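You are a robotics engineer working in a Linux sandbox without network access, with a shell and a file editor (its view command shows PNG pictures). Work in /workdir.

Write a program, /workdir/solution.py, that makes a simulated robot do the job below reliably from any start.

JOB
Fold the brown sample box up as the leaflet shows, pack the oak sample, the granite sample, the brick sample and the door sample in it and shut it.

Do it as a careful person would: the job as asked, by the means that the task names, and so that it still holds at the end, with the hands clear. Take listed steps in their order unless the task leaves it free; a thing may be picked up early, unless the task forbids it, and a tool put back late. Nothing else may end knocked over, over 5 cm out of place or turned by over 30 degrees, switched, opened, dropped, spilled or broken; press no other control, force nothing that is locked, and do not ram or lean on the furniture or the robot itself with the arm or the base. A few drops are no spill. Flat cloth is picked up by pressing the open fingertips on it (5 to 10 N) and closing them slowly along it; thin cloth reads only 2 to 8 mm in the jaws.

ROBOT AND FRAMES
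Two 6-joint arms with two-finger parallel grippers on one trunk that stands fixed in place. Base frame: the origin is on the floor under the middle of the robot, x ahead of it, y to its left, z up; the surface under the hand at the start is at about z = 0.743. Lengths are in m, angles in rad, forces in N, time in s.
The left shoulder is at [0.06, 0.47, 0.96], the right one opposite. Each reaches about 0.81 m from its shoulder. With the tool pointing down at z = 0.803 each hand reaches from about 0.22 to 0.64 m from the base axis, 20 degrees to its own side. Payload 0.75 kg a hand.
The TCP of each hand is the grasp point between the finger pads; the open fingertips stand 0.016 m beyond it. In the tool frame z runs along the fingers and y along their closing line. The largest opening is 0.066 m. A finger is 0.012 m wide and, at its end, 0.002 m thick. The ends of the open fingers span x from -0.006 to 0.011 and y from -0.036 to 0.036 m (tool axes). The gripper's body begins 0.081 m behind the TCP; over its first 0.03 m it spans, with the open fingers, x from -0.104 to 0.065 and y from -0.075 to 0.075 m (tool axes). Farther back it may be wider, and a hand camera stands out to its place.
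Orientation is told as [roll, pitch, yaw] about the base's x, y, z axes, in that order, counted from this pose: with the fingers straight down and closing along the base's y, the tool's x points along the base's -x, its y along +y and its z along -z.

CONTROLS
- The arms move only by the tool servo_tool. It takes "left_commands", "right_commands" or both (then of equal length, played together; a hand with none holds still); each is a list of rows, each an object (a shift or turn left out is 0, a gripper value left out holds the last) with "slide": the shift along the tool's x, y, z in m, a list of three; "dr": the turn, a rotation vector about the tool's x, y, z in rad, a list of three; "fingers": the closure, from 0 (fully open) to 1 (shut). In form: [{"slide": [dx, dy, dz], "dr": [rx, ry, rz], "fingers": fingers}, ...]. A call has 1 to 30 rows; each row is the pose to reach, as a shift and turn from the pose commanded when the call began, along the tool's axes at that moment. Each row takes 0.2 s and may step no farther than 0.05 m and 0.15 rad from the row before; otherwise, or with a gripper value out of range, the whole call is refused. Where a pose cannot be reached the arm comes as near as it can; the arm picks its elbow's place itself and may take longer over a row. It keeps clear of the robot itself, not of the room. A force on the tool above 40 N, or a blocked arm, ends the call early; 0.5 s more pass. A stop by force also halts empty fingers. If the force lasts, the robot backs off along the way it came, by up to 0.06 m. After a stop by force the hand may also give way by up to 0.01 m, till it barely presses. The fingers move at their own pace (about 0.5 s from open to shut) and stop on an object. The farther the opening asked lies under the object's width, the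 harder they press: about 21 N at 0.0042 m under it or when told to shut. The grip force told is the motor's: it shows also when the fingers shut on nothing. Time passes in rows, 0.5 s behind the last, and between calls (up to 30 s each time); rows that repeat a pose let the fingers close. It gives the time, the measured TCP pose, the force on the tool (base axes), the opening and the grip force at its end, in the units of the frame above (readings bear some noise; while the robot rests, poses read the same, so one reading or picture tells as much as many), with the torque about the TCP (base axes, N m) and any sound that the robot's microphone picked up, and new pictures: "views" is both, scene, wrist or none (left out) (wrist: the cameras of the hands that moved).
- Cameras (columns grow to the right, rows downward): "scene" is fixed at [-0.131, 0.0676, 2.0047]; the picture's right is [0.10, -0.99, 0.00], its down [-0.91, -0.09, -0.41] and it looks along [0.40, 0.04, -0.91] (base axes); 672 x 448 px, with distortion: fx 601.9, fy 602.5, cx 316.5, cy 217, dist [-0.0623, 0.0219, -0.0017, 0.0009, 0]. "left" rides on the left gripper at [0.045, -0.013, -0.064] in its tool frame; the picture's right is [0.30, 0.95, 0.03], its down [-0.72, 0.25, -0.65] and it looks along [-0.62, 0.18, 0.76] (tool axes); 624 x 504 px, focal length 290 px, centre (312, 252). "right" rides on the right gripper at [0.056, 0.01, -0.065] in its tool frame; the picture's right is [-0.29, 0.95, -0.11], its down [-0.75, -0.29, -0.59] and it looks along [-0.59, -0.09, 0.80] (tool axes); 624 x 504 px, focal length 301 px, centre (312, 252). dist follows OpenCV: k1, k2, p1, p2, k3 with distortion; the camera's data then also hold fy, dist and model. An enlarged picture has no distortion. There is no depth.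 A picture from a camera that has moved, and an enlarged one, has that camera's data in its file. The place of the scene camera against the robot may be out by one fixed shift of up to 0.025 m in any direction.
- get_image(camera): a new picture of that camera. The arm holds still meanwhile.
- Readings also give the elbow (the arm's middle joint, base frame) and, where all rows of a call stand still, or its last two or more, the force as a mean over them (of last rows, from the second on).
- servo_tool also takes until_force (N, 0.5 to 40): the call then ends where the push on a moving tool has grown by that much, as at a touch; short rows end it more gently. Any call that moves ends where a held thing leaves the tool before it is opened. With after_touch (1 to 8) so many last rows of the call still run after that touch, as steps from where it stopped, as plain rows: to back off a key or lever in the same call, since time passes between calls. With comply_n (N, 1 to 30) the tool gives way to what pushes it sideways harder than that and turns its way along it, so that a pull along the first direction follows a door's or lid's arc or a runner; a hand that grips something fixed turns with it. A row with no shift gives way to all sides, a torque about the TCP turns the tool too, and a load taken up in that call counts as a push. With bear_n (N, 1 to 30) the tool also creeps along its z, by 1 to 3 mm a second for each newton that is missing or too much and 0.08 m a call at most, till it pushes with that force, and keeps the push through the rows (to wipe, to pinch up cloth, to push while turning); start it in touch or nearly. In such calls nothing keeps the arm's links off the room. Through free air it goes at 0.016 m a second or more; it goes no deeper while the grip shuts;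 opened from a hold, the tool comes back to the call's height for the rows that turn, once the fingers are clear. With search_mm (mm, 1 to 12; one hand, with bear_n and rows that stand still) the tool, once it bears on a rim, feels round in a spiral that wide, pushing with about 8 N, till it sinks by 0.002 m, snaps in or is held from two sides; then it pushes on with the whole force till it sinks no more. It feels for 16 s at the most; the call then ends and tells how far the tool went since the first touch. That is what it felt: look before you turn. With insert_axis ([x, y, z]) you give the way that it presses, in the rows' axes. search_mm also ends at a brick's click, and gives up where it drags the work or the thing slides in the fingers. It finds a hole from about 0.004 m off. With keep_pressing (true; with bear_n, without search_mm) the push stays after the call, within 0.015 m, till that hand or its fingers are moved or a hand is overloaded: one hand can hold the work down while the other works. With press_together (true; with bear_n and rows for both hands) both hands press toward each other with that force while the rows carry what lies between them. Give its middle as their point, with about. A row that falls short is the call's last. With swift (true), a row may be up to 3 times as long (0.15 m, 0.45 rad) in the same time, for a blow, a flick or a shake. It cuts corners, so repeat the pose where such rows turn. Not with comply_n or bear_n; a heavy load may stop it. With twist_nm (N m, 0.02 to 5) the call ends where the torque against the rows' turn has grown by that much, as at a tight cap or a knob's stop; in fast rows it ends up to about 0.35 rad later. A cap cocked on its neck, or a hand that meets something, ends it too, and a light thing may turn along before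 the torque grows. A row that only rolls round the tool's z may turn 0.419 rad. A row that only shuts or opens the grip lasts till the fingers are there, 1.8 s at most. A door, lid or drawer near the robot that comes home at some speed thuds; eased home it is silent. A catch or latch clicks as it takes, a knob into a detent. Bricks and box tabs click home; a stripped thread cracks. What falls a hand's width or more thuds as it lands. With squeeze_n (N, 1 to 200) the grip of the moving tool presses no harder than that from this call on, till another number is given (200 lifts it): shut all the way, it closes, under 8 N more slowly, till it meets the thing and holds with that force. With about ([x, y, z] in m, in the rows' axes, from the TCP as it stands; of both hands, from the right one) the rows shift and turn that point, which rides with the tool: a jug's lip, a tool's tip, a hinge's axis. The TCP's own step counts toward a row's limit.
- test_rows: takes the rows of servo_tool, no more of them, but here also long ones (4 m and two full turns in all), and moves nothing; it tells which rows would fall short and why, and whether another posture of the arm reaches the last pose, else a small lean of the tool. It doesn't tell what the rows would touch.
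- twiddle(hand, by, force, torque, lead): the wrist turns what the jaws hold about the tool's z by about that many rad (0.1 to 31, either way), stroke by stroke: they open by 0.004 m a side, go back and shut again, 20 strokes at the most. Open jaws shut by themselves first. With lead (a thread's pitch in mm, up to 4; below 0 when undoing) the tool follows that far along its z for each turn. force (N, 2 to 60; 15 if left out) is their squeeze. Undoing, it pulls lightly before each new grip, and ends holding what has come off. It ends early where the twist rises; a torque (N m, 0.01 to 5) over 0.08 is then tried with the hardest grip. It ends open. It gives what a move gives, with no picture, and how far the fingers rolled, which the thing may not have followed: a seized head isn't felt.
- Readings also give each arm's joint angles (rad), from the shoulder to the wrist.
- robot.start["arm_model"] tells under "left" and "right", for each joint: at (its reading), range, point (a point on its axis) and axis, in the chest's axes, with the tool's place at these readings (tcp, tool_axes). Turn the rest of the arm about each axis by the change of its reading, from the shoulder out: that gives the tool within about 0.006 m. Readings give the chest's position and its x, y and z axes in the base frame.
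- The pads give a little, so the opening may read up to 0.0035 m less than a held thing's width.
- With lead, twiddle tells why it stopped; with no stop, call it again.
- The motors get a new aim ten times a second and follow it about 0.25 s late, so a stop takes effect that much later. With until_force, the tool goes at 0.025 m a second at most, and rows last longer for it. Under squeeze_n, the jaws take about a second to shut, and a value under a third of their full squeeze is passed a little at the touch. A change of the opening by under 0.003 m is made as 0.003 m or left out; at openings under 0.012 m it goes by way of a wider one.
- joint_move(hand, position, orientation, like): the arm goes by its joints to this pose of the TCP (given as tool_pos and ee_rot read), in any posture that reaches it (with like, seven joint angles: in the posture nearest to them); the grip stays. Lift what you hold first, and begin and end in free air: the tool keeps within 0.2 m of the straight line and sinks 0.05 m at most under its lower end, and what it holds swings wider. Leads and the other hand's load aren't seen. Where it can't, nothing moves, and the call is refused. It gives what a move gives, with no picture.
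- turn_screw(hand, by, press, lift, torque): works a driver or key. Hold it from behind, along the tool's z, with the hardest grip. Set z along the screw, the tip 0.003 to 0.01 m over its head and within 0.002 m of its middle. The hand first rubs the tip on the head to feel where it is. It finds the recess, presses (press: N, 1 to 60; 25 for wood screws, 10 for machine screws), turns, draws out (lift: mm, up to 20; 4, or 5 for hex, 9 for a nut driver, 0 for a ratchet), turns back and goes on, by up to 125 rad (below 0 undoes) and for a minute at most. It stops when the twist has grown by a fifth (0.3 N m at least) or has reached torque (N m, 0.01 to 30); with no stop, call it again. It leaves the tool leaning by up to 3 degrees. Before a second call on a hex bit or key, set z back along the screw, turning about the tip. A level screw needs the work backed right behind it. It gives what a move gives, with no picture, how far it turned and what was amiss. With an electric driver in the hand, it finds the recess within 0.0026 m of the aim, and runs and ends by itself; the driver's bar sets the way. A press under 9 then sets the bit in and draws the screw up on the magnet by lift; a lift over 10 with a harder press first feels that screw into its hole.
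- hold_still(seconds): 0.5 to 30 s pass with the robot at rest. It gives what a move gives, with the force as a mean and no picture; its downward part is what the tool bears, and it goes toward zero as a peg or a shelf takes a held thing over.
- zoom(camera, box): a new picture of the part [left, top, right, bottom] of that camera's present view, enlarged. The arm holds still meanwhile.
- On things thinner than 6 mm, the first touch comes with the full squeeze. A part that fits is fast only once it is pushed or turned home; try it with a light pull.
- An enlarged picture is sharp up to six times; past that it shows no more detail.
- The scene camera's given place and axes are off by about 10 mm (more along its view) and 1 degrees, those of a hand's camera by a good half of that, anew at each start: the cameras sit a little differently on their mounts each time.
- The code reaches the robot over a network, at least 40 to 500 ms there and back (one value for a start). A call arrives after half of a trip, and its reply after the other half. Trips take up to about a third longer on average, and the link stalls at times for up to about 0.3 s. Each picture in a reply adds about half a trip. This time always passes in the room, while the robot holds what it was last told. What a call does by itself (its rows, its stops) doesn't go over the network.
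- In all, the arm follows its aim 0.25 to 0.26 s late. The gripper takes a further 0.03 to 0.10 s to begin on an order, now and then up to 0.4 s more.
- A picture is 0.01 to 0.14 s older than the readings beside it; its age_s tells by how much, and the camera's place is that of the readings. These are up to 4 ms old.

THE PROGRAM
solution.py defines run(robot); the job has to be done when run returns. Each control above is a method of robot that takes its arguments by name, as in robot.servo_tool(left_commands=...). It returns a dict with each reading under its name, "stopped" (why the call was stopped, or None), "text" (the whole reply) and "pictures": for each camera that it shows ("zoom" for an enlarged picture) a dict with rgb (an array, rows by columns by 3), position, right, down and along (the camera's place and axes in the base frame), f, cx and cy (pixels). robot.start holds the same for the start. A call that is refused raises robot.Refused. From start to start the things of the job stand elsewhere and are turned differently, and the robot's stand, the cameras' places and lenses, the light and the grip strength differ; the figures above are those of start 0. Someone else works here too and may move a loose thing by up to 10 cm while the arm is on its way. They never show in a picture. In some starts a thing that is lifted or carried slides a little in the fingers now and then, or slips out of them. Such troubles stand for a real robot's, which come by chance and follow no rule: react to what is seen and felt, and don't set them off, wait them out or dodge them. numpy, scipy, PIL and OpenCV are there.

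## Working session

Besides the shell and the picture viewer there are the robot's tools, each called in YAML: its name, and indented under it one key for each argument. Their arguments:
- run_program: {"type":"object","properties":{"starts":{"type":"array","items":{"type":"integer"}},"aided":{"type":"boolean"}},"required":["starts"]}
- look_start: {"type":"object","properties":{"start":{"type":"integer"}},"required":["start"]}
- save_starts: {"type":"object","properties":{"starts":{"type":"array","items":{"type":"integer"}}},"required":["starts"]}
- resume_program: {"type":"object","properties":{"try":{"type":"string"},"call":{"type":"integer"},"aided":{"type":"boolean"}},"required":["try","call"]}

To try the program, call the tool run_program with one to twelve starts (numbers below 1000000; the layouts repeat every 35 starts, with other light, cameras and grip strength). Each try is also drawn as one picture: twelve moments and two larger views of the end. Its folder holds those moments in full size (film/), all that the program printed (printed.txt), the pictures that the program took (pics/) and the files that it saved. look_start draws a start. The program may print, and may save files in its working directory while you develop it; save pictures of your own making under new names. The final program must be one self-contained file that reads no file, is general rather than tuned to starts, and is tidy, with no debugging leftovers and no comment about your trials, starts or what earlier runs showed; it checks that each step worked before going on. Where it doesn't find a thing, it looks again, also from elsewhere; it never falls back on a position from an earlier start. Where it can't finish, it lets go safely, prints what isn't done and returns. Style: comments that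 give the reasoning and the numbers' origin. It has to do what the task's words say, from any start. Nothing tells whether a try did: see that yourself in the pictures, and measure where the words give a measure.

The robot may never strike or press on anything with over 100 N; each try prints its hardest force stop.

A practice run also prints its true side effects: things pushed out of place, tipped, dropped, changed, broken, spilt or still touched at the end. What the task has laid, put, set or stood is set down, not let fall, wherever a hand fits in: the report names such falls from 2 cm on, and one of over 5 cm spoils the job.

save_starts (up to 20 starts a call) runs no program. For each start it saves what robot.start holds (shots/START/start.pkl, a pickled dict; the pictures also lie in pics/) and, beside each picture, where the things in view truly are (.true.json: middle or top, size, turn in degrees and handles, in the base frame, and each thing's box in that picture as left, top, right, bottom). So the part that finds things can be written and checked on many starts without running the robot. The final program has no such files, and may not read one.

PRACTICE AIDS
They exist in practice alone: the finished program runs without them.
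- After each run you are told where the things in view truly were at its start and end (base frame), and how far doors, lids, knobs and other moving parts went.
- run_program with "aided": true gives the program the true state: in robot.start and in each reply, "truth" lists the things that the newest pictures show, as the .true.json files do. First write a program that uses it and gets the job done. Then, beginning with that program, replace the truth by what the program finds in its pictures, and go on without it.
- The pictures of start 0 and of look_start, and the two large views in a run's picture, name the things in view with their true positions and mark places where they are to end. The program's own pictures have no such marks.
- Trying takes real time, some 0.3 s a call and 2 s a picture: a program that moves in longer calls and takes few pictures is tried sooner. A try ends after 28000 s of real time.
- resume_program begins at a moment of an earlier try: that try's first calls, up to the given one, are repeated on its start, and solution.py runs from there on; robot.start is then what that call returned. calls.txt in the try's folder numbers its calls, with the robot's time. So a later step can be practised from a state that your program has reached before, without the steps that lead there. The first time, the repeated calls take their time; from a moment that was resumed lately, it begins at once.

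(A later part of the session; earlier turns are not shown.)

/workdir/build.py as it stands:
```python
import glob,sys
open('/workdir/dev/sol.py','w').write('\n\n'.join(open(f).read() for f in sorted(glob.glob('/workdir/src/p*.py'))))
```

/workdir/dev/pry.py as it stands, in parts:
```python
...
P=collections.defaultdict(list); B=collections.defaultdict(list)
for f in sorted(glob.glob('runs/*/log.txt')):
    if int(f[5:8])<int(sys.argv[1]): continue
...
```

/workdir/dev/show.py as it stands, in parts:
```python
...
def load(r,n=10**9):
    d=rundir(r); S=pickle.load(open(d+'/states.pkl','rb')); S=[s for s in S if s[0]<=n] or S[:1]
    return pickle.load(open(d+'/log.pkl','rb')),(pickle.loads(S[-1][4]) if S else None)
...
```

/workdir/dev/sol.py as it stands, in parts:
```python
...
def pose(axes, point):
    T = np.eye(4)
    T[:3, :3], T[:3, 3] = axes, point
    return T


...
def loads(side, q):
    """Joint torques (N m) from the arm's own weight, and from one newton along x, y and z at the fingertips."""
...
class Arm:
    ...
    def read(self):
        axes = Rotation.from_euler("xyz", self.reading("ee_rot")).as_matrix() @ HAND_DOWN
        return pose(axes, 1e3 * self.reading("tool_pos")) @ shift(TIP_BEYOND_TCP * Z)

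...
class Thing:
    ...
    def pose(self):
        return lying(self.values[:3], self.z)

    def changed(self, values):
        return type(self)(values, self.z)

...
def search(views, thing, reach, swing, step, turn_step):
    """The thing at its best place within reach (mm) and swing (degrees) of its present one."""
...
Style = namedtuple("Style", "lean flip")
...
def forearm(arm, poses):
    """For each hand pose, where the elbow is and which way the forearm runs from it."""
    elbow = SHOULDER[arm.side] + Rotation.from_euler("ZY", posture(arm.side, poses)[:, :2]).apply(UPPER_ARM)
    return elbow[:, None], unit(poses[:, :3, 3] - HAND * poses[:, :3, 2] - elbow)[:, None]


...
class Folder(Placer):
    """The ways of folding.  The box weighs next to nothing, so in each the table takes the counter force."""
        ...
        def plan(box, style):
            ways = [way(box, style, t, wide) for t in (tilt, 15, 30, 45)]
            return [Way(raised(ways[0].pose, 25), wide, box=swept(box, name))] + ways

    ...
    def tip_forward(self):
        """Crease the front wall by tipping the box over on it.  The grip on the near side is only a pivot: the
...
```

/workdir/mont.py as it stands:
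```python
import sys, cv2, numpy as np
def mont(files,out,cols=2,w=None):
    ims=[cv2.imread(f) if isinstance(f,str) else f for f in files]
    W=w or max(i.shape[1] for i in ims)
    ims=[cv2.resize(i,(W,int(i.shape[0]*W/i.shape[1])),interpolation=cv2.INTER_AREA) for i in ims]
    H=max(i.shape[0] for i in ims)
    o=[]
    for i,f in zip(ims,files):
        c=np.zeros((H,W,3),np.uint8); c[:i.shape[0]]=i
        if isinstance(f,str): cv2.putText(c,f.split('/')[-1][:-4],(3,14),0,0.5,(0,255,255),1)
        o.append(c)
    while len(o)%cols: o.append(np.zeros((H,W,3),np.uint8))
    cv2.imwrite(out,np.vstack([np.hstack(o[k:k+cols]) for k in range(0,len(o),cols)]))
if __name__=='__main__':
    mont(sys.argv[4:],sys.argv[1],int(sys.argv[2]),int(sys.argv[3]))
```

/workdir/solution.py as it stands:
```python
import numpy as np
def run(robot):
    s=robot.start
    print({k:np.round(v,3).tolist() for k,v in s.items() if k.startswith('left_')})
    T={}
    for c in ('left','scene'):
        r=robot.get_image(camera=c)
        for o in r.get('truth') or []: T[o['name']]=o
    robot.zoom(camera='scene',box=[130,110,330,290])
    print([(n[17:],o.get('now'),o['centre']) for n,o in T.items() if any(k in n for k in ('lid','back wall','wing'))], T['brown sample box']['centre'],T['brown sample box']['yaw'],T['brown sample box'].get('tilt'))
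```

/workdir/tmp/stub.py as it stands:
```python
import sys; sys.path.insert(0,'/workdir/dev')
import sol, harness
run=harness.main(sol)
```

resume_program:
  try: "104_start308"
  call: 371
  aided: true

```text
start 308: the program ran to its end; ended at 953 s after 3 calls; force stops 2, the hardest at 40 N; side effects: sample box left dust is still touched; sample box left side is still touched; picture: runs/105_start308/film.png
truly, at the start (base frame, m): brown sample box middle [0.34, 0.213, 0.749], turned 13.0 degrees; oak sample middle [0.411, -0.035, 0.759], turned 60.0 degrees; brown sample box inside top [0.34, 0.215, 0.75], turned 13.0 degrees; granite sample middle [0.569, 0.099, 0.757], turned 90.0 degrees; brick sample middle [0.605, -0.038, 0.757], turned -9.0 degrees; door sample middle [0.39, -0.158, 0.756], turned -95.0 degrees; brown sample box inner wall middle [0.377, 0.047, 0.749], turned to -0.0 degrees (shut 90.0, open 0.0); brown sample box wall top middle [0.371, 0.076, 0.749], turned to -0.0 degrees (shut 90.0, open 0.0); brown sample box right side middle [0.461, 0.24, 0.749], turned to 0.0 degrees (shut 90.0, open 0.0); brown sample box front wall middle [0.364, 0.107, 0.749], turned to -0.0 degrees (shut 90.0, open 0.0); brown sample box left front ear middle [0.243, 0.081, 0.749], turned to -0.0 degrees (shut 90.0, open 0.0); brown sample box back wall middle [0.316, 0.32, 0.749], turned to -0.0 degrees (shut 90.0, open 0.0); brown sample box right front ear middle [0.485, 0.135, 0.749], turned to -0.0 degrees (shut 90.0, open 0.0); brown sample box left side middle [0.219, 0.186, 0.749], turned to 0.0 degrees (shut 90.0, open 0.0); brown sample box right back ear middle [0.437, 0.345, 0.749], turned to 0.0 degrees (shut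 90.0, open 0.0); brown sample box left back ear middle [0.195, 0.291, 0.749], turned to 0.0 degrees (shut 90.0, open 0.0)
truly, at the end (base frame, m): brown sample box middle [0.393, 0.151, 0.831], turned 5.0 degrees; oak sample middle [0.411, -0.035, 0.759], turned 60.0 degrees; brown sample box inside top [0.394, 0.149, 0.832], turned 5.0 degrees; granite sample middle [0.569, 0.099, 0.757], turned 90.0 degrees; brick sample middle [0.605, -0.038, 0.757], turned -9.0 degrees; door sample middle [0.39, -0.158, 0.756], turned -95.0 degrees; brown sample box left front ear middle [0.33, 0.119, 0.752], turned to 89.7 degrees (shut 90.0, open 0.0); brown sample box left side middle [0.301, 0.115, 0.83], turned to 92.0 degrees (shut 90.0, open 0.0); brown sample box front wall middle [0.396, 0.123, 0.749], turned to 90.1 degrees (shut 90.0, open 0.0); brown sample box wall top middle [0.398, 0.092, 0.749], turned to 0.1 degrees (shut 90.0, open 0.0); brown sample box inner wall middle [0.401, 0.062, 0.749], turned to 0.0 degrees (shut 90.0, open 0.0); brown sample box right front ear middle [0.466, 0.126, 0.752], turned to 89.7 degrees (shut 90.0, open 0.0); brown sample box left back ear middle [0.296, 0.115, 0.938], turned to -8.5 degrees (shut 90.0, open 0.0); brown sample box back wall middle [0.392, 0.168, 0.934], turned to -39.2 degrees (shut 90.0, open 0.0); brown sample box right side middle [0.495, 0.131, 0.831], turned to 84.2 degrees (shut 90.0, open 0.0); brown sample box right back ear middle [0.5, 0.132, 0.938], turned to -10.5 degrees (shut 90.0, open 0.0)
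truly, parts that move: brown sample box inner wall turns from 90 (shut) to 0 (open) degrees: -0 at the start, -0 to -0 on the way, 0 at the end; brown sample box wall top turns from 90 (shut) to 0 (open) degrees: -0 at the start, -0 to 0.1 on the way, 0.1 at the end; brown sample box right side turns from 90 (shut) to 0 (open) degrees: 0 at the start, 0 to 146.3 on the way, 84.2 at the end; brown sample box front wall turns from 90 (shut) to 0 (open) degrees: -0 at the start, -0 to 90.1 on the way, 90.1 at the end; brown sample box left front ear turns from 90 (shut) to 0 (open) degrees: -0 at the start, -20.4 to 140.9 on the way, 89.7 at the end; brown sample box back wall turns from 90 (shut) to 0 (open) degrees: -0 at the start, -39.2 to 0.1 on the way, -39.2 at the end; brown sample box right front ear turns from 90 (shut) to 0 (open) degrees: -0 at the start, -23.6 to 140.1 on the way, 89.7 at the end; brown sample box left side turns from 90 (shut) to 0 (open) degrees: 0 at the start, 0 to 145.1 on the way, 92 at the end
{'left_tool_pos': [0.296, 0.102, 0.765], 'left_ee_rot': [-0.168, 0.763, -1.526], 'left_ft_force': [-5.8, 9.0, 19.5], 'left_torque': [0.34, -0.06, -0.14], 'left_opening': 0.002, 'left_grasp_force': 27.1, 'left_joint angles': [1.07, 1.15, 0.0, 0.838, -0.161, 1.918, -0.384], 'left_elbow': [0.203, 0.209, 1.028]}
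[('back wall', -39.0, [0.392, 0.168, 0.934])] [0.393, 0.151, 0.831] 5.0 90
```

```bash
cd /workdir && cp tmp/sol_096.py solution.py; ls runs/105_start308/pics; python3 -c "
from mont import *
import glob
mont(sorted(glob.glob('runs/105_start308/pics/*.png'))[-3:],'tmp/o.png',3,520)"
```

```text
425_left.json
425_left.png
426_scene.json
426_scene.png
427_zoom.json
427_zoom.png
```

View /workdir/tmp/o.png

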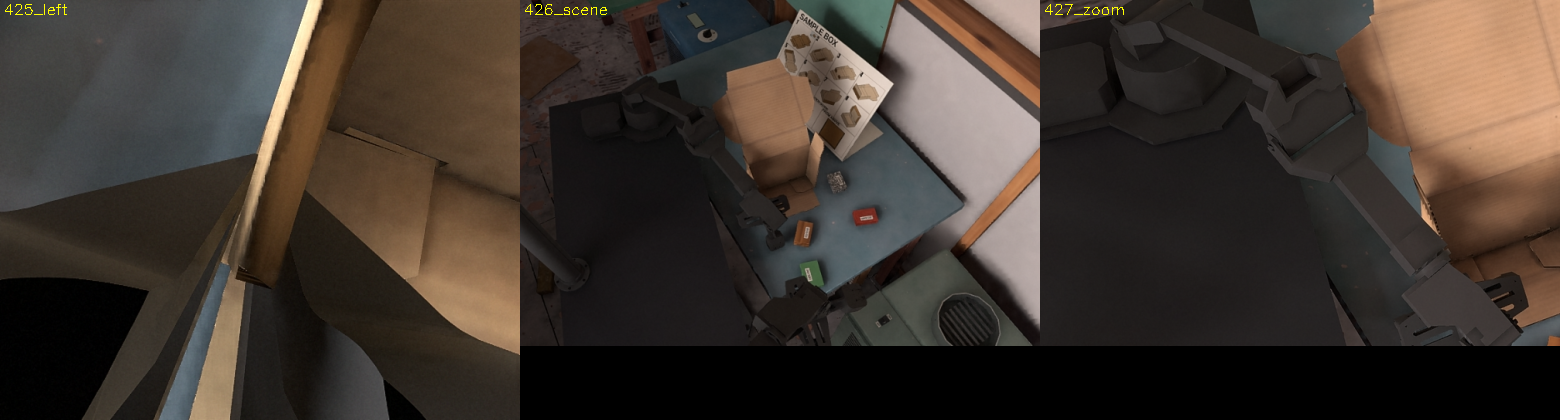

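```bash
cd /workdir && cat dev/replay.py | head -60; cat > dev/d.py <<'E'
from show import *
from replay import *
import pickle,glob,re,sys
import sol as S
class Stop(Exception): pass
def gaps(job,place,style):
    out={}
    def approach(plan,*a,**k):
        box=job.box.changed(np.r_[place,job.box.values[3:]]); out['ways']=plan(box,style); raise Stop
    job.approach=approach
    try: S.Folder.tip_forward(job)
    except Stop: pass
    ways=[w for w in out['ways'][2:] if w.box is not None]
    rim=lambda c:np.linspace(c[:-2:2],c[2::2],6,endpoint=False).reshape(-1,3)
    res=[]
    for w in ways:
        e,al=S.forearm(job.left,w.pose[None]); e,al=e[0,0],al[0,0]
        p=rim(w.box)-e; t=np.clip(p@al,0,300); d=np.linalg.norm(p-t[:,None]*al,axis=1); k=d.argmin()
        res.append((d[k],t[k],np.linalg.norm(p,axis=1).min()))
    return np.array(res)
for f in sorted(glob.glob('runs/*/log.txt')):
    if int(f[5:8])<70: continue
    t=open(f).read()
    m=re.search(r'tip_forward(.*?)\n(\d+) \d+s   look (.*)\n',t,re.S)
    if not m: continue
    c=re.findall(r'choose \[\s*([-\d.]+)\s+([-\d.]+)\s+([-\d.]+)\] (\S+) (\S+) lee (\S+)',m[1])
    if not c: continue
    c=list(map(float,c[-1])); look=m[3].split('\n')[0]
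    try: job=pickle.loads([s for s in pickle.load(open(f.replace('log.txt','states.pkl'),'rb')) if s[3]==6][0][4])
    except Exception as e: print(f,'x',repr(e)[:40]); continue
    r=gaps(job,np.array(c[:3]),S.Style(c[3],int(c[4]))); k=r[:33,0].argmin()
    print(f[5:17],c,'k',k,r[k].round(),'elbow %.0f'%r[:33,2].min(),'back %.0f'%r[33:,0].min(),re.findall(r' (?:bw|l|llw)=\S+',look),re.findall(r't\d+\)',look))
E
./py dev/d.py
```

```text
from show import *
def picture(d,f):
    p=json.load(open(f'{d}/pics/{f}.json')); p['rgb']=cv2.imread(f'{d}/pics/{f}.png')[...,::-1]; return p
def names(d): return sorted((f.split('/')[-1][:-4] for f in glob.glob(d+'/pics/*.png')),key=lambda s:int(s.split('_')[0]))
def setup(run,start):
    d=rundir(run); S,B,T=shot(start)
    R=SimpleNamespace(start=S); A={s:Arm(R,s) for s in ('left','right')}
    si=[]; box=B
    for f in [f for f in names(d) if not f.startswith('000') and 'scene' not in f][:19]:
        a=A[f.split('_')[1]]; s=sighting_of(box,a,hand_view(a,picture(d,f)))
        if s: si.append(s); box=calibrate(list(dict.fromkeys(s.arm for s in si)),si,[],box)
        else: print('no sighting',f)
    for s in si: s.view.eye=s.arm.camera(s.q)
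    for a in A.values(): a.card_colour,a.table_colour=np.median([s.view.colours_round(box) for s in si if s.arm is a],0)
    return d,A,box,B
074_start0/l [363.0, 378.0, 8.0, 0.0, -1.0, 15.0] k 32 [30. 55. 56.] elbow 53 back 30 [] ['t0)']
074_start1/l [501.0, 259.0, -16.0, 0.0, 1.0, 2.0] k 32 [ 82. 200. 136.] elbow 136 back 82 [] ['t0)']
074_start12/ [365.0, 377.0, 17.0, 0.0, -1.0, 10.0] k 32 [17. 68. 56.] elbow 38 back 17 [] ['t0)']
074_start14/ [473.0, 295.0, -25.0, 0.0, 1.0, 21.0] k 32 [ 98. 216. 128.] elbow 128 back 98 [] ['t0)']
074_start15/ [442.0, 279.0, -7.0, 0.0, 1.0, 19.0] k 32 [ 64.  97. 105.] elbow 100 back 64 [] ['t0)']
074_start7/l [441.0, 298.0, -17.0, 0.0, -1.0, 21.0] k 32 [ 84.  76. 104.] elbow 104 back 84 [] ['t0)']
075_start0/l [334.0, 379.0, -0.0, 0.0, -1.0, 14.0] k 32 [41. 48. 63.] elbow 63 back 41 [] ['t0)']
075_start1/l [503.0, 259.0, -15.0, 0.0, 1.0, 0.0] k 32 [ 84. 204. 138.] elbow 138 back 84 [] ['t0)']
075_start10/ [411.0, 386.0, 14.0, -8.0, -1.0, 16.0] k 32 [32. 90. 91.] elbow 60 back 32 [] ['t0)']
075_start15/ [442.0, 280.0, -8.0, 0.0, 1.0, 19.0] k 32 [ 66.  98. 104.] elbow 101 back 66 [] ['t0)']
075_start16/ [377.0, 352.0, 10.0, 0.0, -1.0, 6.0] k 32 [27. 69. 63.] elbow 49 back 27 [] ['t0)']
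075_start18/ [398.0, 358.0, -7.0, 0.0, 1.0, 3.0] k 32 [62. 52. 81.] elbow 81 back 62 [] ['t0)']
076_start15/ [437.0, 275.0, -7.0, 0.0, 1.0, 16.0] k 32 [ 62.  97. 104.] elbow 98 back 62 [] ['t0)']
076_start2/l [424.0, 300.0, 0.0, 0.0, -1.0, 14.0] k 32 [49. 93. 96.] elbow 84 back 49 [] ['t0)']
076_start3/l [380.0, 378.0, 0.0, 0.0, 1.0, 13.0] k 32 [48. 49. 69.] elbow 69 back 48 [] ['t0)']
076_start4/l [428.0, 297.0, 0.0, 0.0, -1.0, 14.0] k 32 [50. 93. 98.] elbow 85 back 50 [] ['t0)']
076_start6/l [396.0, 338.0, 1.0, 0.0, 1.0, 8.0] k 32 [45. 72. 73.] elbow 68 back 45 [] ['t0)']
076_start8/l [427.0, 257.0, -8.0, 0.0, 1.0, 13.0] k 32 [ 59.  96. 105.] elbow 97 back 59 [] ['t0)']
077_start10/ [397.0, 418.0, 9.0, 0.0, -1.0, 13.0] k 32 [47. 49. 68.] elbow 68 back 47 [] ['t0)']
077_start11/ [425.0, 318.0, 1.0, 0.0, 1.0, 17.0] k 32 [50. 87. 88.] elbow 80 back 50 [] ['t0)']
077_start12/ [363.0, 397.0, 9.0, 0.0, 1.0, -2.0] k 32 [34. 47. 58.] elbow 58 back 34 [] ['t0)']
077_start13/ [424.0, 338.0, -0.0, 0.0, 1.0, 20.0] k 32 [55. 82. 84.] elbow 81 back 55 [] ['t0)']
077_start14/ [471.0, 297.0, -24.0, 0.0, 1.0, 19.0] k 32 [ 96. 215. 126.] elbow 126 back 96 [] ['t0)']
077_start15/ [440.0, 278.0, -7.0, 0.0, 1.0, 18.0] k 32 [ 63.  97. 104.] elbow 99 back 63 [] ['t0)']
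077_start17/ [393.0, 338.0, 1.0, 0.0, 1.0, 10.0] k 32 [44. 72. 70.] elbow 67 back 44 [] ['t0)']
077_start18/ [395.0, 360.0, -8.0, 0.0, 1.0, 6.0] k 32 [64. 53. 83.] elbow 83 back 64 [] ['t0)']
077_start19/ [409.0, 338.0, -7.0, 0.0, -1.0, 17.0] k 32 [62. 61. 82.] elbow 82 back 62 [] ['t0)']
077_start5/l [350.0, 399.0, 8.0, 0.0, 1.0, -5.0] k 32 [33. 47. 58.] elbow 58 back 33 [] ['t0)']
077_start7/l [423.0, 259.0, -8.0, 0.0, -1.0, 15.0] k 32 [ 58.  96. 102.] elbow 94 back 58 [] ['t0)']
077_start9/l [423.0, 277.0, -7.0, 0.0, 1.0, 22.0] k 32 [58. 89. 97.] elbow 91 back 58 [] ['t0)']
078_start35/ [379.0, 396.0, 9.0, 0.0, 1.0, 3.0] k 32 [38. 48. 61.] elbow 59 back 38 [] ['t0)']
078_start36/ [499.0, 258.0, -17.0, 0.0, 1.0, 4.0] k 32 [ 84. 204. 135.] elbow 135 back 84 [] ['t0)']
078_start37/ [409.0, 279.0, -8.0, 0.0, -1.0, 17.0] k 32 [56. 89. 92.] elbow 86 back 56 [] ['t0)']
078_start38/ [410.0, 420.0, -7.0, 0.0, 1.0, 14.0] k 32 [ 83.  59. 102.] elbow 102 back 83 [] ['t0)']
078_start39/ [426.0, 299.0, 0.0, 0.0, -1.0, 14.0] k 32 [50. 93. 96.] elbow 84 back 50 [] ['t0)']
078_start41/ [397.0, 338.0, -0.0, 0.0, 1.0, 10.0] k 32 [47. 73. 73.] elbow 70 back 47 [] ['t0)']
078_start42/ [422.0, 258.0, -7.0, 0.0, -1.0, 14.0] k 32 [ 56.  95. 103.] elbow 93 back 56 [] ['t0)']
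078_start43/ [408.0, 254.0, -7.0, 0.0, -1.0, 13.0] k 32 [51. 94. 99.] elbow 87 back 51 [] ['t0)']
078_start49/ [473.0, 296.0, -24.0, 0.0, 1.0, 20.0] k 32 [ 96. 216. 127.] elbow 127 back 96 [] ['t0)']
078_start50/ [440.0, 280.0, -8.0, 0.0, 1.0, 16.0] k 32 [ 65.  98. 103.] elbow 99 back 65 [] ['t0)']
078_start51/ [364.0, 395.0, 8.0, 0.0, 1.0, -1.0] k 32 [35. 47. 59.] elbow 59 back 35 [] ['t0)']
079_start39/ [440.0, 358.0, -8.0, 16.0, 1.0, 8.0] k 32 [109. 233. 152.] elbow 152 back 109 [] ['t0)']
079_start42/ [440.0, 260.0, -16.0, 16.0, 1.0, 18.0] k 32 [103. 223. 141.] elbow 141 back 103 [] ['t0)']
079_start44/ [423.0, 359.0, -9.0, 16.0, 1.0, 16.0] k 32 [111. 235. 154.] elbow 154 back 111 [] ['t0)']
079_start45/ [396.0, 458.0, 8.0, 16.0, 1.0, 6.0] k 32 [111. 234. 148.] elbow 148 back 111 [] ['t0)']
079_start46/ [470.0, 297.0, -9.0, 16.0, 1.0, 17.0] k 32 [102. 222. 140.] elbow 140 back 102 [] ['t0)']
079_start47/ [369.0, 433.0, 11.0, 16.0, 1.0, -3.0] k 32 [107. 229. 134.] elbow 134 back 107 [] ['t0)']
079_start49/ [458.0, 300.0, -16.0, 16.0, 1.0, 20.0] k 32 [109. 232. 158.] elbow 158 back 109 [] ['t0)']
079_start52/ [409.0, 337.0, -9.0, 16.0, 1.0, 6.0] k 32 [107. 228. 141.] elbow 141 back 107 [] ['t0)']
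079_start53/ [394.0, 357.0, -8.0, 16.0, 1.0, 5.0] k 32 [109. 232. 144.] elbow 144 back 109 [] ['t0)']
083_start30/ [501.0, 220.0, -24.0, 0.0, -1.0, 13.0] k 32 [ 88. 207. 149.] elbow 149 back 88 [] ['t0)']
083_start48/ [414.0, 337.0, -1.0, 0.0, 1.0, 19.0] k 32 [54. 74. 80.] elbow 78 back 54 [] ['t0)']
083_start54/ [441.0, 315.0, -17.0, 0.0, -1.0, 15.0] k 32 [ 86.  68. 105.] elbow 105 back 86 [] ['t0)']
083_start55/ [441.0, 318.0, -8.0, 0.0, 1.0, 16.0] k 32 [71. 86. 97.] elbow 97 back 71 [] ['t0)']
083_start60/ [356.0, 360.0, 2.0, 0.0, 1.0, -2.0] k 32 [34. 47. 58.] elbow 57 back 34 [] ['t0)']
083_start62/ [410.0, 336.0, 0.0, 0.0, 1.0, 16.0] k 32 [50. 73. 76.] elbow 74 back 50 [] ['t0)']
083_start63/ [373.0, 256.0, 7.0, 0.0, 1.0, -7.0] k 32 [ 31. 170. 103.] elbow 48 back 24 [' bw=0/-13', ' l=0/3'] ['t6)']
083_start65/ [499.0, 220.0, -22.0, 0.0, -1.0, 12.0] k 32 [ 85. 204. 148.] elbow 148 back 85 [] ['t0)']
083_start70/ [378.0, 397.0, 9.0, 0.0, 1.0, 2.0] k 32 [37. 48. 60.] elbow 59 back 37 [' l=-0/-3'] ['t0)']
083_start73/ [412.0, 419.0, -8.0, 0.0, 1.0, 13.0] k 32 [ 85.  59. 104.] elbow 104 back 85 [] ['t0)']
083_start78/ [415.0, 242.0, -8.0, 0.0, 1.0, 9.0] k 32 [ 56.  95. 105.] elbow 93 back 56 [] ['t0)']
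095_start175 [364.0, 417.0, 10.0, 0.0, 1.0, 0.0] k 32 [37. 48. 60.] elbow 60 back 37 [] ['t0)']
095_start176 [501.0, 262.0, -16.0, 0.0, 1.0, 6.0] k 32 [ 84. 203. 135.] elbow 135 back 84 [] ['t0)']
095_start177 [409.0, 277.0, -8.0, 0.0, -1.0, 16.0] k 32 [56. 89. 92.] elbow 86 back 56 [] ['t0)']
095_start178 [413.0, 418.0, -8.0, 0.0, 1.0, 15.0] k 32 [ 85.  59. 104.] elbow 104 back 85 [] ['t0)']
095_start179 [426.0, 298.0, -1.0, 0.0, -1.0, 15.0] k 32 [51. 94. 95.] elbow 85 back 51 [] ['t0)']
095_start180 [379.0, 291.0, 13.0, 0.0, 1.0, -5.0] k 29 [25. 61. 61.] elbow 41 back 17 [' bw=0/-10', ' l=0/3'] ['t4)']
095_start181 [395.0, 337.0, -1.0, 0.0, 1.0, 8.0] k 32 [48. 65. 73.] elbow 70 back 48 [] ['t0)']
095_start182 [427.0, 258.0, -8.0, 0.0, -1.0, 13.0] k 32 [ 59.  96. 105.] elbow 97 back 59 [] ['t0)']
095_start183 [427.0, 258.0, -9.0, 0.0, 1.0, 15.0] k 32 [ 61.  96. 104.] elbow 98 back 61 [] ['t0)']
095_start185 [396.0, 458.0, 9.0, 0.0, 1.0, 17.0] k 32 [60. 52. 80.] elbow 80 back 60 [] ['t0)']
095_start186 [438.0, 281.0, -7.0, 0.0, 1.0, 19.0] k 32 [ 63.  97. 101.] elbow 97 back 63 [] ['t0)']
098_start192 [395.0, 335.0, 1.0, 0.0, 1.0, 9.0] k 32 [44. 72. 72.] elbow 67 back 44 [] ['t0)']
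098_start198 [410.0, 339.0, -1.0, 0.0, 1.0, 17.0] k 32 [53. 74. 77.] elbow 75 back 53 [] ['t0)']
104_start198 [396.0, 259.0, -8.0, 0.0, 1.0, 4.0] k 32 [50. 93. 91.] elbow 82 back 50 [] ['t0)']
104_start301 [457.0, 377.0, -8.0, 0.0, -1.0, 22.0] k 32 [ 85.  68. 104.] elbow 104 back 85 [] ['t0)']
104_start302 [424.0, 262.0, -8.0, 0.0, 1.0, 17.0] k 32 [ 59.  96. 102.] elbow 95 back 59 [] ['t0)']
104_start303 [397.0, 261.0, -7.0, 0.0, 1.0, 4.0] k 32 [49. 93. 92.] elbow 81 back 49 [] ['t0)']
104_start304 [426.0, 259.0, -7.0, 0.0, 1.0, 17.0] k 32 [ 58.  96. 107.] elbow 97 back 58 [] ['t0)']
104_start305 [359.0, 348.0, 2.0, 0.0, 1.0, -2.0] k 32 [33. 55. 58.] elbow 55 back 33 [] ['t0)']
104_start306 [438.0, 318.0, 0.0, 0.0, 1.0, 20.0] k 32 [56. 95. 96.] elbow 89 back 56 [] ['t0)']
104_start307 [409.0, 340.0, -0.0, 0.0, 1.0, 16.0] k 32 [51. 73. 75.] elbow 73 back 51 [] ['t0)']
104_start308 [368.0, 259.0, 7.0, 0.0, 1.0, -2.0] k 32 [ 30. 165.  99.] elbow 46 back 21 [' bw=0/-13', ' l=0/3'] ['t6)']
104_start309 [455.0, 278.0, -8.0, 0.0, 1.0, 17.0] k 32 [ 69.  99. 111.] elbow 107 back 69 [] ['t0)']
```

```bash
cd /workdir && for r in 083_start63 095_start180; do tail -3 runs/$r/log.txt | cut -c1-150; done; python3 build.py && awk 'length>120' dev/sol.py | wc -l; cp tmp/stub.py solution.py
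```

```text
1014 2714s    lid_gap -3
1015 2720s  DONE 399 302 15.4 (d-3,2,0 t0) bw=89/88 l=94/94
1015 2720s  real 2847s cpu 217s
1048 2682s    lid_gap -2
1049 2695s  DONE 380 300 16.6 (d7,-7,-0 t0) bw=89/88 l=93/94
1049 2695s  real 2793s cpu 300s
0
```

run_program:
  starts: [194,310,311,312,313,314,315,316,317,318,319,320]
  aided: true

```text
start 194: the program ran to its end; ended at 2300 s after 956 calls; force stops 0; side effects: none; picture: runs/106_start194/film.png
truly, at the start (base frame, m): brown sample box middle [0.381, 0.346, 0.74], turned 7.0 degrees; oak sample middle [0.492, -0.036, 0.749], turned -142.0 degrees; brown sample box inside top [0.381, 0.348, 0.742], turned 7.0 degrees; granite sample middle [0.504, -0.137, 0.749], turned -104.0 degrees; brick sample middle [0.277, 0.031, 0.749], turned 89.0 degrees; door sample middle [0.375, 0.027, 0.747], turned 142.0 degrees; brown sample box front wall middle [0.393, 0.238, 0.74], turned to -0.0 degrees (shut 90.0, open 0.0); brown sample box wall top middle [0.397, 0.207, 0.74], turned to -0.0 degrees (shut 90.0, open 0.0); brown sample box left front ear middle [0.27, 0.225, 0.74], turned to -0.0 degrees (shut 90.0, open 0.0); brown sample box inner wall middle [0.4, 0.177, 0.74], turned to -0.0 degrees (shut 90.0, open 0.0); brown sample box left side middle [0.257, 0.332, 0.74], turned to 0.0 degrees (shut 90.0, open 0.0); brown sample box right front ear middle [0.516, 0.254, 0.74], turned to -0.0 degrees (shut 90.0, open 0.0); brown sample box right side middle [0.504, 0.361, 0.74], turned to -0.0 degrees (shut 90.0, open 0.0); brown sample box back wall middle [0.368, 0.455, 0.74], turned to -0.0 degrees (shut 90.0, open 0.0); brown sample box left back ear middle [0.245,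 0.439, 0.74], turned to 0.0 degrees (shut 90.0, open 0.0); brown sample box right back ear middle [0.491, 0.468, 0.74], turned to 0.0 degrees (shut 90.0, open 0.0)
truly, at the end (base frame, m): brown sample box left back ear middle [0.3, 0.317, 0.768], turned to 90.4 degrees (shut 90.0, open 0.0); brown sample box back wall middle [0.364, 0.338, 0.768], turned to 88.1 degrees (shut 90.0, open 0.0); brown sample box lid middle [0.383, 0.265, 0.792], turned to 94.3 degrees (shut 90.0, open 0.0); brown sample box left lid wing middle [0.295, 0.24, 0.771], turned to 90.7 degrees (shut 90.0, open 0.0); brown sample box left side middle [0.291, 0.234, 0.768], turned to 89.7 degrees (shut 90.0, open 0.0); brown sample box right side middle [0.478, 0.282, 0.768], turned to 89.7 degrees (shut 90.0, open 0.0); brown sample box wall top middle [0.404, 0.182, 0.796], turned to 83.3 degrees (shut 90.0, open 0.0); brown sample box lid flap middle [0.402, 0.19, 0.766], turned to 85.6 degrees (shut 90.0, open 0.0); brown sample box inner wall middle [0.403, 0.186, 0.769], turned to 95.9 degrees (shut 90.0, open 0.0); brown sample box front wall middle [0.405, 0.179, 0.768], turned to 89.5 degrees (shut 90.0, open 0.0); air scrubber switch middle [0.39, -0.351, 0.611], turned to -0.0 degrees (shut 0.0, open 50.0)
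truly, parts that move: brown sample box front wall turns from 90 (shut) to 0 (open) degrees: -0 at the start, -0 to 91.3 on the way, 89.5 at the end; brown sample box wall top turns from 90 (shut) to 0 (open) degrees: -0 at the start, -0.2 to 96.9 on the way, 83.3 at the end; brown sample box left front ear turns from 90 (shut) to 0 (open) degrees: -0 at the start, -20.4 to 141.1 on the way, 89.6 at the end; brown sample box inner wall turns from 90 (shut) to 0 (open) degrees: -0 at the start, -0.4 to 108.3 on the way, 95.9 at the end; brown sample box left side turns from 90 (shut) to 0 (open) degrees: 0 at the start, 0 to 145.1 on the way, 89.7 at the end; brown sample box right front ear turns from 90 (shut) to 0 (open) degrees: -0 at the start, -25.1 to 140.8 on the way, 89.6 at the end; brown sample box right side turns from 90 (shut) to 0 (open) degrees: -0 at the start, -0 to 146.8 on the way, 89.7 at the end; brown sample box back wall turns from 90 (shut) to 0 (open) degrees: -0 at the start, -2 to 90.8 on the way, 88.1 at the end

start 310: the program ran to its end; ended at 2336 s after 999 calls; force stops 0; side effects: none; picture: runs/106_start310/film.png
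truly, at the start (base frame, m): brown sample box middle [0.486, 0.172, 0.746], turned -11.0 degrees; oak sample middle [0.555, -0.172, 0.755], turned -116.0 degrees; brown sample box inside top [0.486, 0.174, 0.748], turned -11.0 degrees; granite sample middle [0.48, -0.077, 0.755], turned -155.0 degrees; brick sample middle [0.383, -0.135, 0.754], turned -47.0 degrees; door sample middle [0.267, -0.035, 0.754], turned 151.0 degrees; brown sample box left front ear middle [0.344, 0.09, 0.746], turned to -0.0 degrees (shut 90.0, open 0.0); brown sample box left side middle [0.364, 0.196, 0.746], turned to 0.0 degrees (shut 90.0, open 0.0); brown sample box front wall middle [0.465, 0.065, 0.746], turned to -0.0 degrees (shut 90.0, open 0.0); brown sample box wall top middle [0.459, 0.034, 0.746], turned to -0.0 degrees (shut 90.0, open 0.0); brown sample box inner wall middle [0.453, 0.004, 0.746], turned to -0.0 degrees (shut 90.0, open 0.0); brown sample box left back ear middle [0.385, 0.301, 0.746], turned to 0.0 degrees (shut 90.0, open 0.0); brown sample box back wall middle [0.507, 0.279, 0.746], turned to -0.0 degrees (shut 90.0, open 0.0); brown sample box right front ear middle [0.587, 0.043, 0.746], turned to -0.0 degrees (shut 90.0, open 0.0); brown sample box right side middle [0.608, 0.148, 0.746], turned to 0.0 degrees (shut 90.0, open 0.0); brown sample box left lid wing middle [0.416, 0.406, 0.746], turned to 0.0 degrees (shut 90.0, open 0.0)
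truly, at the end (base frame, m): brown sample box middle [0.457, 0.243, 0.746], turned -16.0 degrees; brown sample box inside top [0.458, 0.245, 0.748], turned -16.0 degrees; brown sample box left side middle [0.364, 0.27, 0.774], turned to 89.7 degrees (shut 90.0, open 0.0); brown sample box back wall middle [0.48, 0.322, 0.774], turned to 87.9 degrees (shut 90.0, open 0.0); brown sample box lid middle [0.459, 0.25, 0.798], turned to 94.6 degrees (shut 90.0, open 0.0); brown sample box wall top middle [0.435, 0.168, 0.802], turned to 84.5 degrees (shut 90.0, open 0.0); air scrubber switch middle [0.258, -0.325, 0.617], turned to -0.0 degrees (shut 0.0, open 50.0); brown sample box lid flap middle [0.438, 0.176, 0.772], turned to 85.2 degrees (shut 90.0, open 0.0); brown sample box inner wall middle [0.436, 0.171, 0.775], turned to 94.7 degrees (shut 90.0, open 0.0); brown sample box front wall middle [0.434, 0.165, 0.774], turned to 89.5 degrees (shut 90.0, open 0.0); brown sample box right lid wing middle [0.543, 0.223, 0.777], turned to 100.2 degrees (shut 90.0, open 0.0); brown sample box right side middle [0.55, 0.216, 0.774], turned to 89.7 degrees (shut 90.0, open 0.0)
truly, parts that move: brown sample box left front ear turns from 90 (shut) to 0 (open) degrees: -0 at the start, -19.4 to 140.3 on the way, 89.6 at the end; brown sample box left side turns from 90 (shut) to 0 (open) degrees: 0 at the start, 0 to 144.7 on the way, 89.7 at the end; brown sample box front wall turns from 90 (shut) to 0 (open) degrees: -0 at the start, -0.2 to 91 on the way, 89.5 at the end; brown sample box wall top turns from 90 (shut) to 0 (open) degrees: -0 at the start, -0 to 98.1 on the way, 84.5 at the end; brown sample box inner wall turns from 90 (shut) to 0 (open) degrees: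 -0 at the start, -0 to 110 on the way, 94.7 at the end; brown sample box left back ear turns from 90 (shut) to 0 (open) degrees: 0 at the start, -19.6 to 149 on the way, 89.7 at the end; brown sample box back wall turns from 90 (shut) to 0 (open) degrees: -0 at the start, -2.2 to 90.5 on the way, 87.9 at the end; brown sample box right front ear turns from 90 (shut) to 0 (open) degrees: -0 at the start, -22.6 to 139.6 on the way, 89.6 at the end

start 311: the program ran to its end; ended at 2292 s after 895 calls; force stops 1, the hardest at 40 N; side effects: none; picture: runs/106_start311/film.png
truly, at the start (base frame, m): brown sample box middle [0.396, 0.287, 0.736], turned 5.0 degrees; oak sample middle [0.386, 0.015, 0.745], turned -123.0 degrees; brown sample box inside top [0.396, 0.289, 0.737], turned 5.0 degrees; granite sample middle [0.47, 0.041, 0.744], turned 107.0 degrees; brick sample middle [0.47, -0.089, 0.745], turned -33.0 degrees; door sample middle [0.277, -0.057, 0.743], turned -39.0 degrees; brown sample box back wall middle [0.387, 0.396, 0.736], turned to -0.0 degrees (shut 90.0, open 0.0); brown sample box right side middle [0.52, 0.297, 0.736], turned to 0.0 degrees (shut 90.0, open 0.0); brown sample box right back ear middle [0.511, 0.404, 0.736], turned to 0.0 degrees (shut 90.0, open 0.0); brown sample box front wall middle [0.405, 0.178, 0.736], turned to -0.0 degrees (shut 90.0, open 0.0); brown sample box left side middle [0.272, 0.277, 0.736], turned to 0.0 degrees (shut 90.0, open 0.0); brown sample box right front ear middle [0.528, 0.19, 0.736], turned to -0.0 degrees (shut 90.0, open 0.0); brown sample box left back ear middle [0.264, 0.385, 0.736], turned to 0.0 degrees (shut 90.0, open 0.0); brown sample box wall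 top middle [0.407, 0.147, 0.736], turned to -0.0 degrees (shut 90.0, open 0.0); brown sample box inner wall middle [0.41, 0.117, 0.736], turned to -0.0 degrees (shut 90.0, open 0.0); brown sample box lid middle [0.379, 0.5, 0.736], turned to 0.0 degrees (shut 90.0, open 0.0)
truly, at the end (base frame, m): brown sample box middle [0.396, 0.281, 0.736], turned 16.0 degrees; brown sample box left back ear middle [0.31, 0.338, 0.763], turned to 89.5 degrees (shut 90.0, open 0.0); brown sample box back wall middle [0.373, 0.36, 0.763], turned to 87.8 degrees (shut 90.0, open 0.0); brown sample box lid middle [0.394, 0.288, 0.788], turned to 94.4 degrees (shut 90.0, open 0.0); brown sample box left lid wing middle [0.307, 0.26, 0.766], turned to 91.6 degrees (shut 90.0, open 0.0); brown sample box left side middle [0.303, 0.254, 0.763], turned to 89.7 degrees (shut 90.0, open 0.0); brown sample box right lid wing middle [0.481, 0.31, 0.766], turned to 96.4 degrees (shut 90.0, open 0.0); brown sample box right side middle [0.489, 0.308, 0.763], turned to 89.9 degrees (shut 90.0, open 0.0); brown sample box wall top middle [0.418, 0.205, 0.791], turned to 82.3 degrees (shut 90.0, open 0.0); brown sample box lid flap middle [0.416, 0.213, 0.762], turned to 85.4 degrees (shut 90.0, open 0.0); brown sample box inner wall middle [0.417, 0.209, 0.765], turned to 96.9 degrees (shut 90.0, open 0.0); brown sample box front wall middle [0.419, 0.202, 0.763], turned to 89.5 degrees (shut 90.0, open 0.0); air scrubber switch middle [0.469, -0.293, 0.606], turned to -0.0 degrees (shut 0.0, open 50.0)
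truly, parts that move: brown sample box back wall turns from 90 (shut) to 0 (open) degrees: -0 at the start, -2 to 90.8 on the way, 87.8 at the end; brown sample box right side turns from 90 (shut) to 0 (open) degrees: 0 at the start, 0 to 146.4 on the way, 89.9 at the end; brown sample box right back ear turns from 90 (shut) to 0 (open) degrees: 0 at the start, -24.3 to 148.1 on the way, 89.5 at the end; brown sample box front wall turns from 90 (shut) to 0 (open) degrees: -0 at the start, -0 to 91.2 on the way, 89.5 at the end; brown sample box left side turns from 90 (shut) to 0 (open) degrees: 0 at the start, 0 to 145.6 on the way, 89.7 at the end; brown sample box right front ear turns from 90 (shut) to 0 (open) degrees: -0 at the start, -24 to 140.2 on the way, 89.6 at the end; brown sample box left back ear turns from 90 (shut) to 0 (open) degrees: 0 at the start, -22.1 to 148.5 on the way, 89.5 at the end; brown sample box wall top turns from 90 (shut) to 0 (open) degrees: -0 at the start, -0 to 98.4 on the way, 82.3 at the end
Setback while trying to fold the far side: stopped in row 1 (left hand): the force on the tool passed its limit at 40 N (the readings are from after the stop); the commanded pose is now the measured one.

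start 312: the program ran to its end; ended at 2412 s after 1008 calls; force stops 0; side effects: none; picture: runs/106_start312/film.png
truly, at the start (base frame, m): brown sample box middle [0.363, 0.147, 0.744], turned -8.0 degrees; oak sample middle [0.282, -0.277, 0.753], turned 162.0 degrees; brown sample box inside top [0.363, 0.149, 0.745], turned -8.0 degrees; granite sample middle [0.419, -0.258, 0.753], turned -177.0 degrees; brick sample middle [0.225, -0.134, 0.753], turned -112.0 degrees; door sample middle [0.504, -0.164, 0.751], turned -144.0 degrees; brown sample box left front ear middle [0.225, 0.058, 0.744], turned to -0.0 degrees (shut 90.0, open 0.0); brown sample box left side middle [0.24, 0.164, 0.744], turned to -0.0 degrees (shut 90.0, open 0.0); brown sample box front wall middle [0.348, 0.039, 0.744], turned to -0.0 degrees (shut 90.0, open 0.0); brown sample box wall top middle [0.344, 0.008, 0.744], turned to -0.0 degrees (shut 90.0, open 0.0); brown sample box inner wall middle [0.34, -0.022, 0.744], turned to -0.0 degrees (shut 90.0, open 0.0); brown sample box left back ear middle [0.255, 0.271, 0.744], turned to 0.0 degrees (shut 90.0, open 0.0); brown sample box back wall middle [0.378, 0.255, 0.744], turned to -0.0 degrees (shut 90.0, open 0.0); brown sample box right front ear middle [0.471, 0.023, 0.744], turned to -0.0 degrees (shut 90.0, open 0.0); brown sample box right side middle [0.486, 0.13, 0.744], turned to 0.0 degrees (shut 90.0, open 0.0); brown sample box right back ear middle [0.501, 0.236, 0.744], turned to 0.0 degrees (shut 90.0, open 0.0)
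truly, at the end (base frame, m): brown sample box middle [0.392, 0.284, 0.744], turned 14.0 degrees; brown sample box left back ear middle [0.308, 0.344, 0.771], turned to 89.8 degrees (shut 90.0, open 0.0); brown sample box back wall middle [0.372, 0.364, 0.771], turned to 88.0 degrees (shut 90.0, open 0.0); brown sample box lid middle [0.39, 0.291, 0.795], turned to 94.4 degrees (shut 90.0, open 0.0); brown sample box left lid wing middle [0.304, 0.266, 0.774], turned to 94.5 degrees (shut 90.0, open 0.0); brown sample box left side middle [0.298, 0.261, 0.771], turned to 89.7 degrees (shut 90.0, open 0.0); brown sample box wall top middle [0.412, 0.208, 0.799], turned to 83.0 degrees (shut 90.0, open 0.0); brown sample box right side middle [0.486, 0.308, 0.771], turned to 89.6 degrees (shut 90.0, open 0.0); brown sample box lid flap middle [0.41, 0.216, 0.769], turned to 85.4 degrees (shut 90.0, open 0.0); brown sample box inner wall middle [0.411, 0.212, 0.772], turned to 96.2 degrees (shut 90.0, open 0.0); brown sample box front wall middle [0.412, 0.205, 0.771], turned to 89.5 degrees (shut 90.0, open 0.0); air scrubber switch middle [0.353, -0.524, 0.614], turned to -0.0 degrees (shut 0.0, open 50.0)
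truly, parts that move: brown sample box left front ear turns from 90 (shut) to 0 (open) degrees: -0 at the start, -22.2 to 141.5 on the way, 89.6 at the end; brown sample box left side turns from 90 (shut) to 0 (open) degrees: -0 at the start, -0 to 145.8 on the way, 89.7 at the end; brown sample box front wall turns from 90 (shut) to 0 (open) degrees: -0 at the start, -0.5 to 91 on the way, 89.5 at the end; brown sample box wall top turns from 90 (shut) to 0 (open) degrees: -0 at the start, -0 to 98.5 on the way, 83 at the end; brown sample box inner wall turns from 90 (shut) to 0 (open) degrees: -0 at the start, -0 to 108.2 on the way, 96.2 at the end; brown sample box left back ear turns from 90 (shut) to 0 (open) degrees: 0 at the start, -22.5 to 148.4 on the way, 89.8 at the end; brown sample box back wall turns from 90 (shut) to 0 (open) degrees: -0 at the start, -2.4 to 90.5 on the way, 88 at the end; brown sample box right front ear turns from 90 (shut) to 0 (open) degrees: -0 at the start, -24.2 to 140.7 on the way, 89.6 at the end
Setback while trying to pack sample 3 of 4: the fingers have not got hold of a sample.

start 313: the program ran to its end; ended at 2521 s after 1094 calls; force stops 0; side effects: none; picture: runs/106_start313/film.png
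truly, at the start (base frame, m): brown sample box middle [0.37, 0.107, 0.751], turned 0.0 degrees; oak sample middle [0.447, -0.18, 0.761], turned -116.0 degrees; brown sample box inside top [0.37, 0.109, 0.752], turned 0.0 degrees; granite sample middle [0.33, -0.168, 0.759], turned 35.0 degrees; brick sample middle [0.541, -0.134, 0.759], turned -31.0 degrees; door sample middle [0.445, -0.306, 0.759], turned 79.0 degrees; brown sample box left side middle [0.246, 0.106, 0.751], turned to 0.0 degrees (shut 90.0, open 0.0); brown sample box front wall middle [0.371, -0.002, 0.751], turned to -0.0 degrees (shut 90.0, open 0.0); brown sample box back wall middle [0.369, 0.216, 0.751], turned to -0.0 degrees (shut 90.0, open 0.0); brown sample box left front ear middle [0.247, -0.002, 0.751], turned to -0.0 degrees (shut 90.0, open 0.0); brown sample box wall top middle [0.371, -0.033, 0.751], turned to -0.0 degrees (shut 90.0, open 0.0); brown sample box left back ear middle [0.245, 0.213, 0.751], turned to 0.0 degrees (shut 90.0, open 0.0); brown sample box right side middle [0.494, 0.108, 0.751], turned to 0.0 degrees (shut 90.0, open 0.0); brown sample box inner wall middle [0.371, -0.064, 0.751], turned to -0.0 degrees (shut 90.0, open 0.0); brown sample box right front ear middle [0.495, 0.0, 0.751], turned to -0.0 degrees (shut 90.0, open 0.0); brown sample box right back ear middle [0.493, 0.216, 0.751], turned to 0.0 degrees (shut 90.0, open 0.0)
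truly, at the end (base frame, m): brown sample box middle [0.379, 0.261, 0.751], turned 15.0 degrees; brown sample box left back ear middle [0.294, 0.319, 0.778], turned to 90.4 degrees (shut 90.0, open 0.0); brown sample box back wall middle [0.358, 0.34, 0.778], turned to 88.1 degrees (shut 90.0, open 0.0); brown sample box lid middle [0.377, 0.267, 0.803], turned to 94.2 degrees (shut 90.0, open 0.0); brown sample box left lid wing middle [0.292, 0.242, 0.781], turned to 98.8 degrees (shut 90.0, open 0.0); brown sample box left side middle [0.286, 0.236, 0.778], turned to 89.7 degrees (shut 90.0, open 0.0); brown sample box right lid wing middle [0.462, 0.287, 0.782], turned to 102.6 degrees (shut 90.0, open 0.0); brown sample box right side middle [0.472, 0.286, 0.778], turned to 89.6 degrees (shut 90.0, open 0.0); brown sample box wall top middle [0.399, 0.185, 0.806], turned to 86.1 degrees (shut 90.0, open 0.0); brown sample box lid flap middle [0.397, 0.193, 0.776], turned to 85.6 degrees (shut 90.0, open 0.0); brown sample box left front ear middle [0.334, 0.168, 0.778], turned to 89.6 degrees (shut 90.0, open 0.0); brown sample box inner wall middle [0.398, 0.189, 0.779], turned to 93.1 degrees (shut 90.0, open 0.0); brown sample box front wall middle [0.4, 0.182, 0.778], turned to 89.5 degrees (shut 90.0, open 0.0); air scrubber switch middle [0.398, -0.506, 0.621], turned to -0.0 degrees (shut 0.0, open 50.0)
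truly, parts that move: brown sample box left side turns from 90 (shut) to 0 (open) degrees: 0 at the start, 0 to 144.7 on the way, 89.7 at the end; brown sample box front wall turns from 90 (shut) to 0 (open) degrees: -0 at the start, -1.2 to 90.8 on the way, 89.5 at the end; brown sample box back wall turns from 90 (shut) to 0 (open) degrees: -0 at the start, -2 to 90.7 on the way, 88.1 at the end; brown sample box left front ear turns from 90 (shut) to 0 (open) degrees: -0 at the start, -19.4 to 140.7 on the way, 89.6 at the end; brown sample box wall top turns from 90 (shut) to 0 (open) degrees: -0 at the start, -0.1 to 98.4 on the way, 86.1 at the end; brown sample box left back ear turns from 90 (shut) to 0 (open) degrees: 0 at the start, -19.7 to 149 on the way, 90.4 at the end; brown sample box right side turns from 90 (shut) to 0 (open) degrees: 0 at the start, 0 to 145.9 on the way, 89.6 at the end; brown sample box inner wall turns from 90 (shut) to 0 (open) degrees: -0 at the start, -0 to 109.1 on the way, 93.1 at the end
Setback while trying to raise the front wall: the front wall has not come up.
Setback while trying to pack sample 2 of 4: the fingers have not got hold of a sample.

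start 314: the program ran to its end; ended at 2520 s after 1039 calls; force stops 0; side effects: none; picture: runs/106_start314/film.png
truly, at the start (base frame, m): brown sample box middle [0.39, 0.179, 0.751], turned 17.0 degrees; oak sample middle [0.618, -0.045, 0.76], turned -159.0 degrees; brown sample box inside top [0.39, 0.18, 0.752], turned 17.0 degrees; granite sample middle [0.503, -0.076, 0.76], turned -37.0 degrees; brick sample middle [0.362, -0.17, 0.759], turned -167.0 degrees; door sample middle [0.33, -0.064, 0.758], turned -74.0 degrees; brown sample box back wall middle [0.359, 0.283, 0.751], turned to -0.0 degrees (shut 90.0, open 0.0); brown sample box left side middle [0.271, 0.143, 0.751], turned to 0.0 degrees (shut 90.0, open 0.0); brown sample box left front ear middle [0.302, 0.04, 0.751], turned to -0.0 degrees (shut 90.0, open 0.0); brown sample box left back ear middle [0.241, 0.246, 0.751], turned to 0.0 degrees (shut 90.0, open 0.0); brown sample box inner wall middle [0.439, 0.015, 0.751], turned to -0.0 degrees (shut 90.0, open 0.0); brown sample box front wall middle [0.422, 0.074, 0.751], turned to -0.0 degrees (shut 90.0, open 0.0); brown sample box right side middle [0.509, 0.214, 0.751], turned to 0.0 degrees (shut 90.0, open 0.0); brown sample box wall top middle [0.431, 0.044, 0.751], turned to -0.0 degrees (shut 90.0, open 0.0); brown sample box right back ear middle [0.478, 0.317, 0.751], turned to 0.0 degrees (shut 90.0, open 0.0); brown sample box lid middle [0.329, 0.383, 0.751], turned to 0.0 degrees (shut 90.0, open 0.0)
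truly, at the end (base frame, m): brown sample box middle [0.403, 0.28, 0.751], turned 15.0 degrees; brown sample box left back ear middle [0.318, 0.338, 0.779], turned to 90.2 degrees (shut 90.0, open 0.0); brown sample box back wall middle [0.382, 0.36, 0.779], turned to 87.9 degrees (shut 90.0, open 0.0); brown sample box lid middle [0.401, 0.287, 0.803], turned to 94.1 degrees (shut 90.0, open 0.0); brown sample box left lid wing middle [0.314, 0.26, 0.782], turned to 90.9 degrees (shut 90.0, open 0.0); brown sample box left side middle [0.31, 0.255, 0.779], turned to 89.7 degrees (shut 90.0, open 0.0); brown sample box right lid wing middle [0.489, 0.308, 0.782], turned to 94.8 degrees (shut 90.0, open 0.0); brown sample box wall top middle [0.424, 0.205, 0.806], turned to 85.4 degrees (shut 90.0, open 0.0); brown sample box right side middle [0.497, 0.306, 0.779], turned to 89.7 degrees (shut 90.0, open 0.0); brown sample box lid flap middle [0.422, 0.213, 0.777], turned to 85.7 degrees (shut 90.0, open 0.0); brown sample box inner wall middle [0.423, 0.208, 0.779], turned to 93.9 degrees (shut 90.0, open 0.0); brown sample box front wall middle [0.425, 0.201, 0.779], turned to 89.5 degrees (shut 90.0, open 0.0); air scrubber switch middle [0.516, -0.362, 0.622], turned to -0.0 degrees (shut 0.0, open 50.0); leaflet middle [0.67, 0.28, 0.882], turned -85.0 degrees
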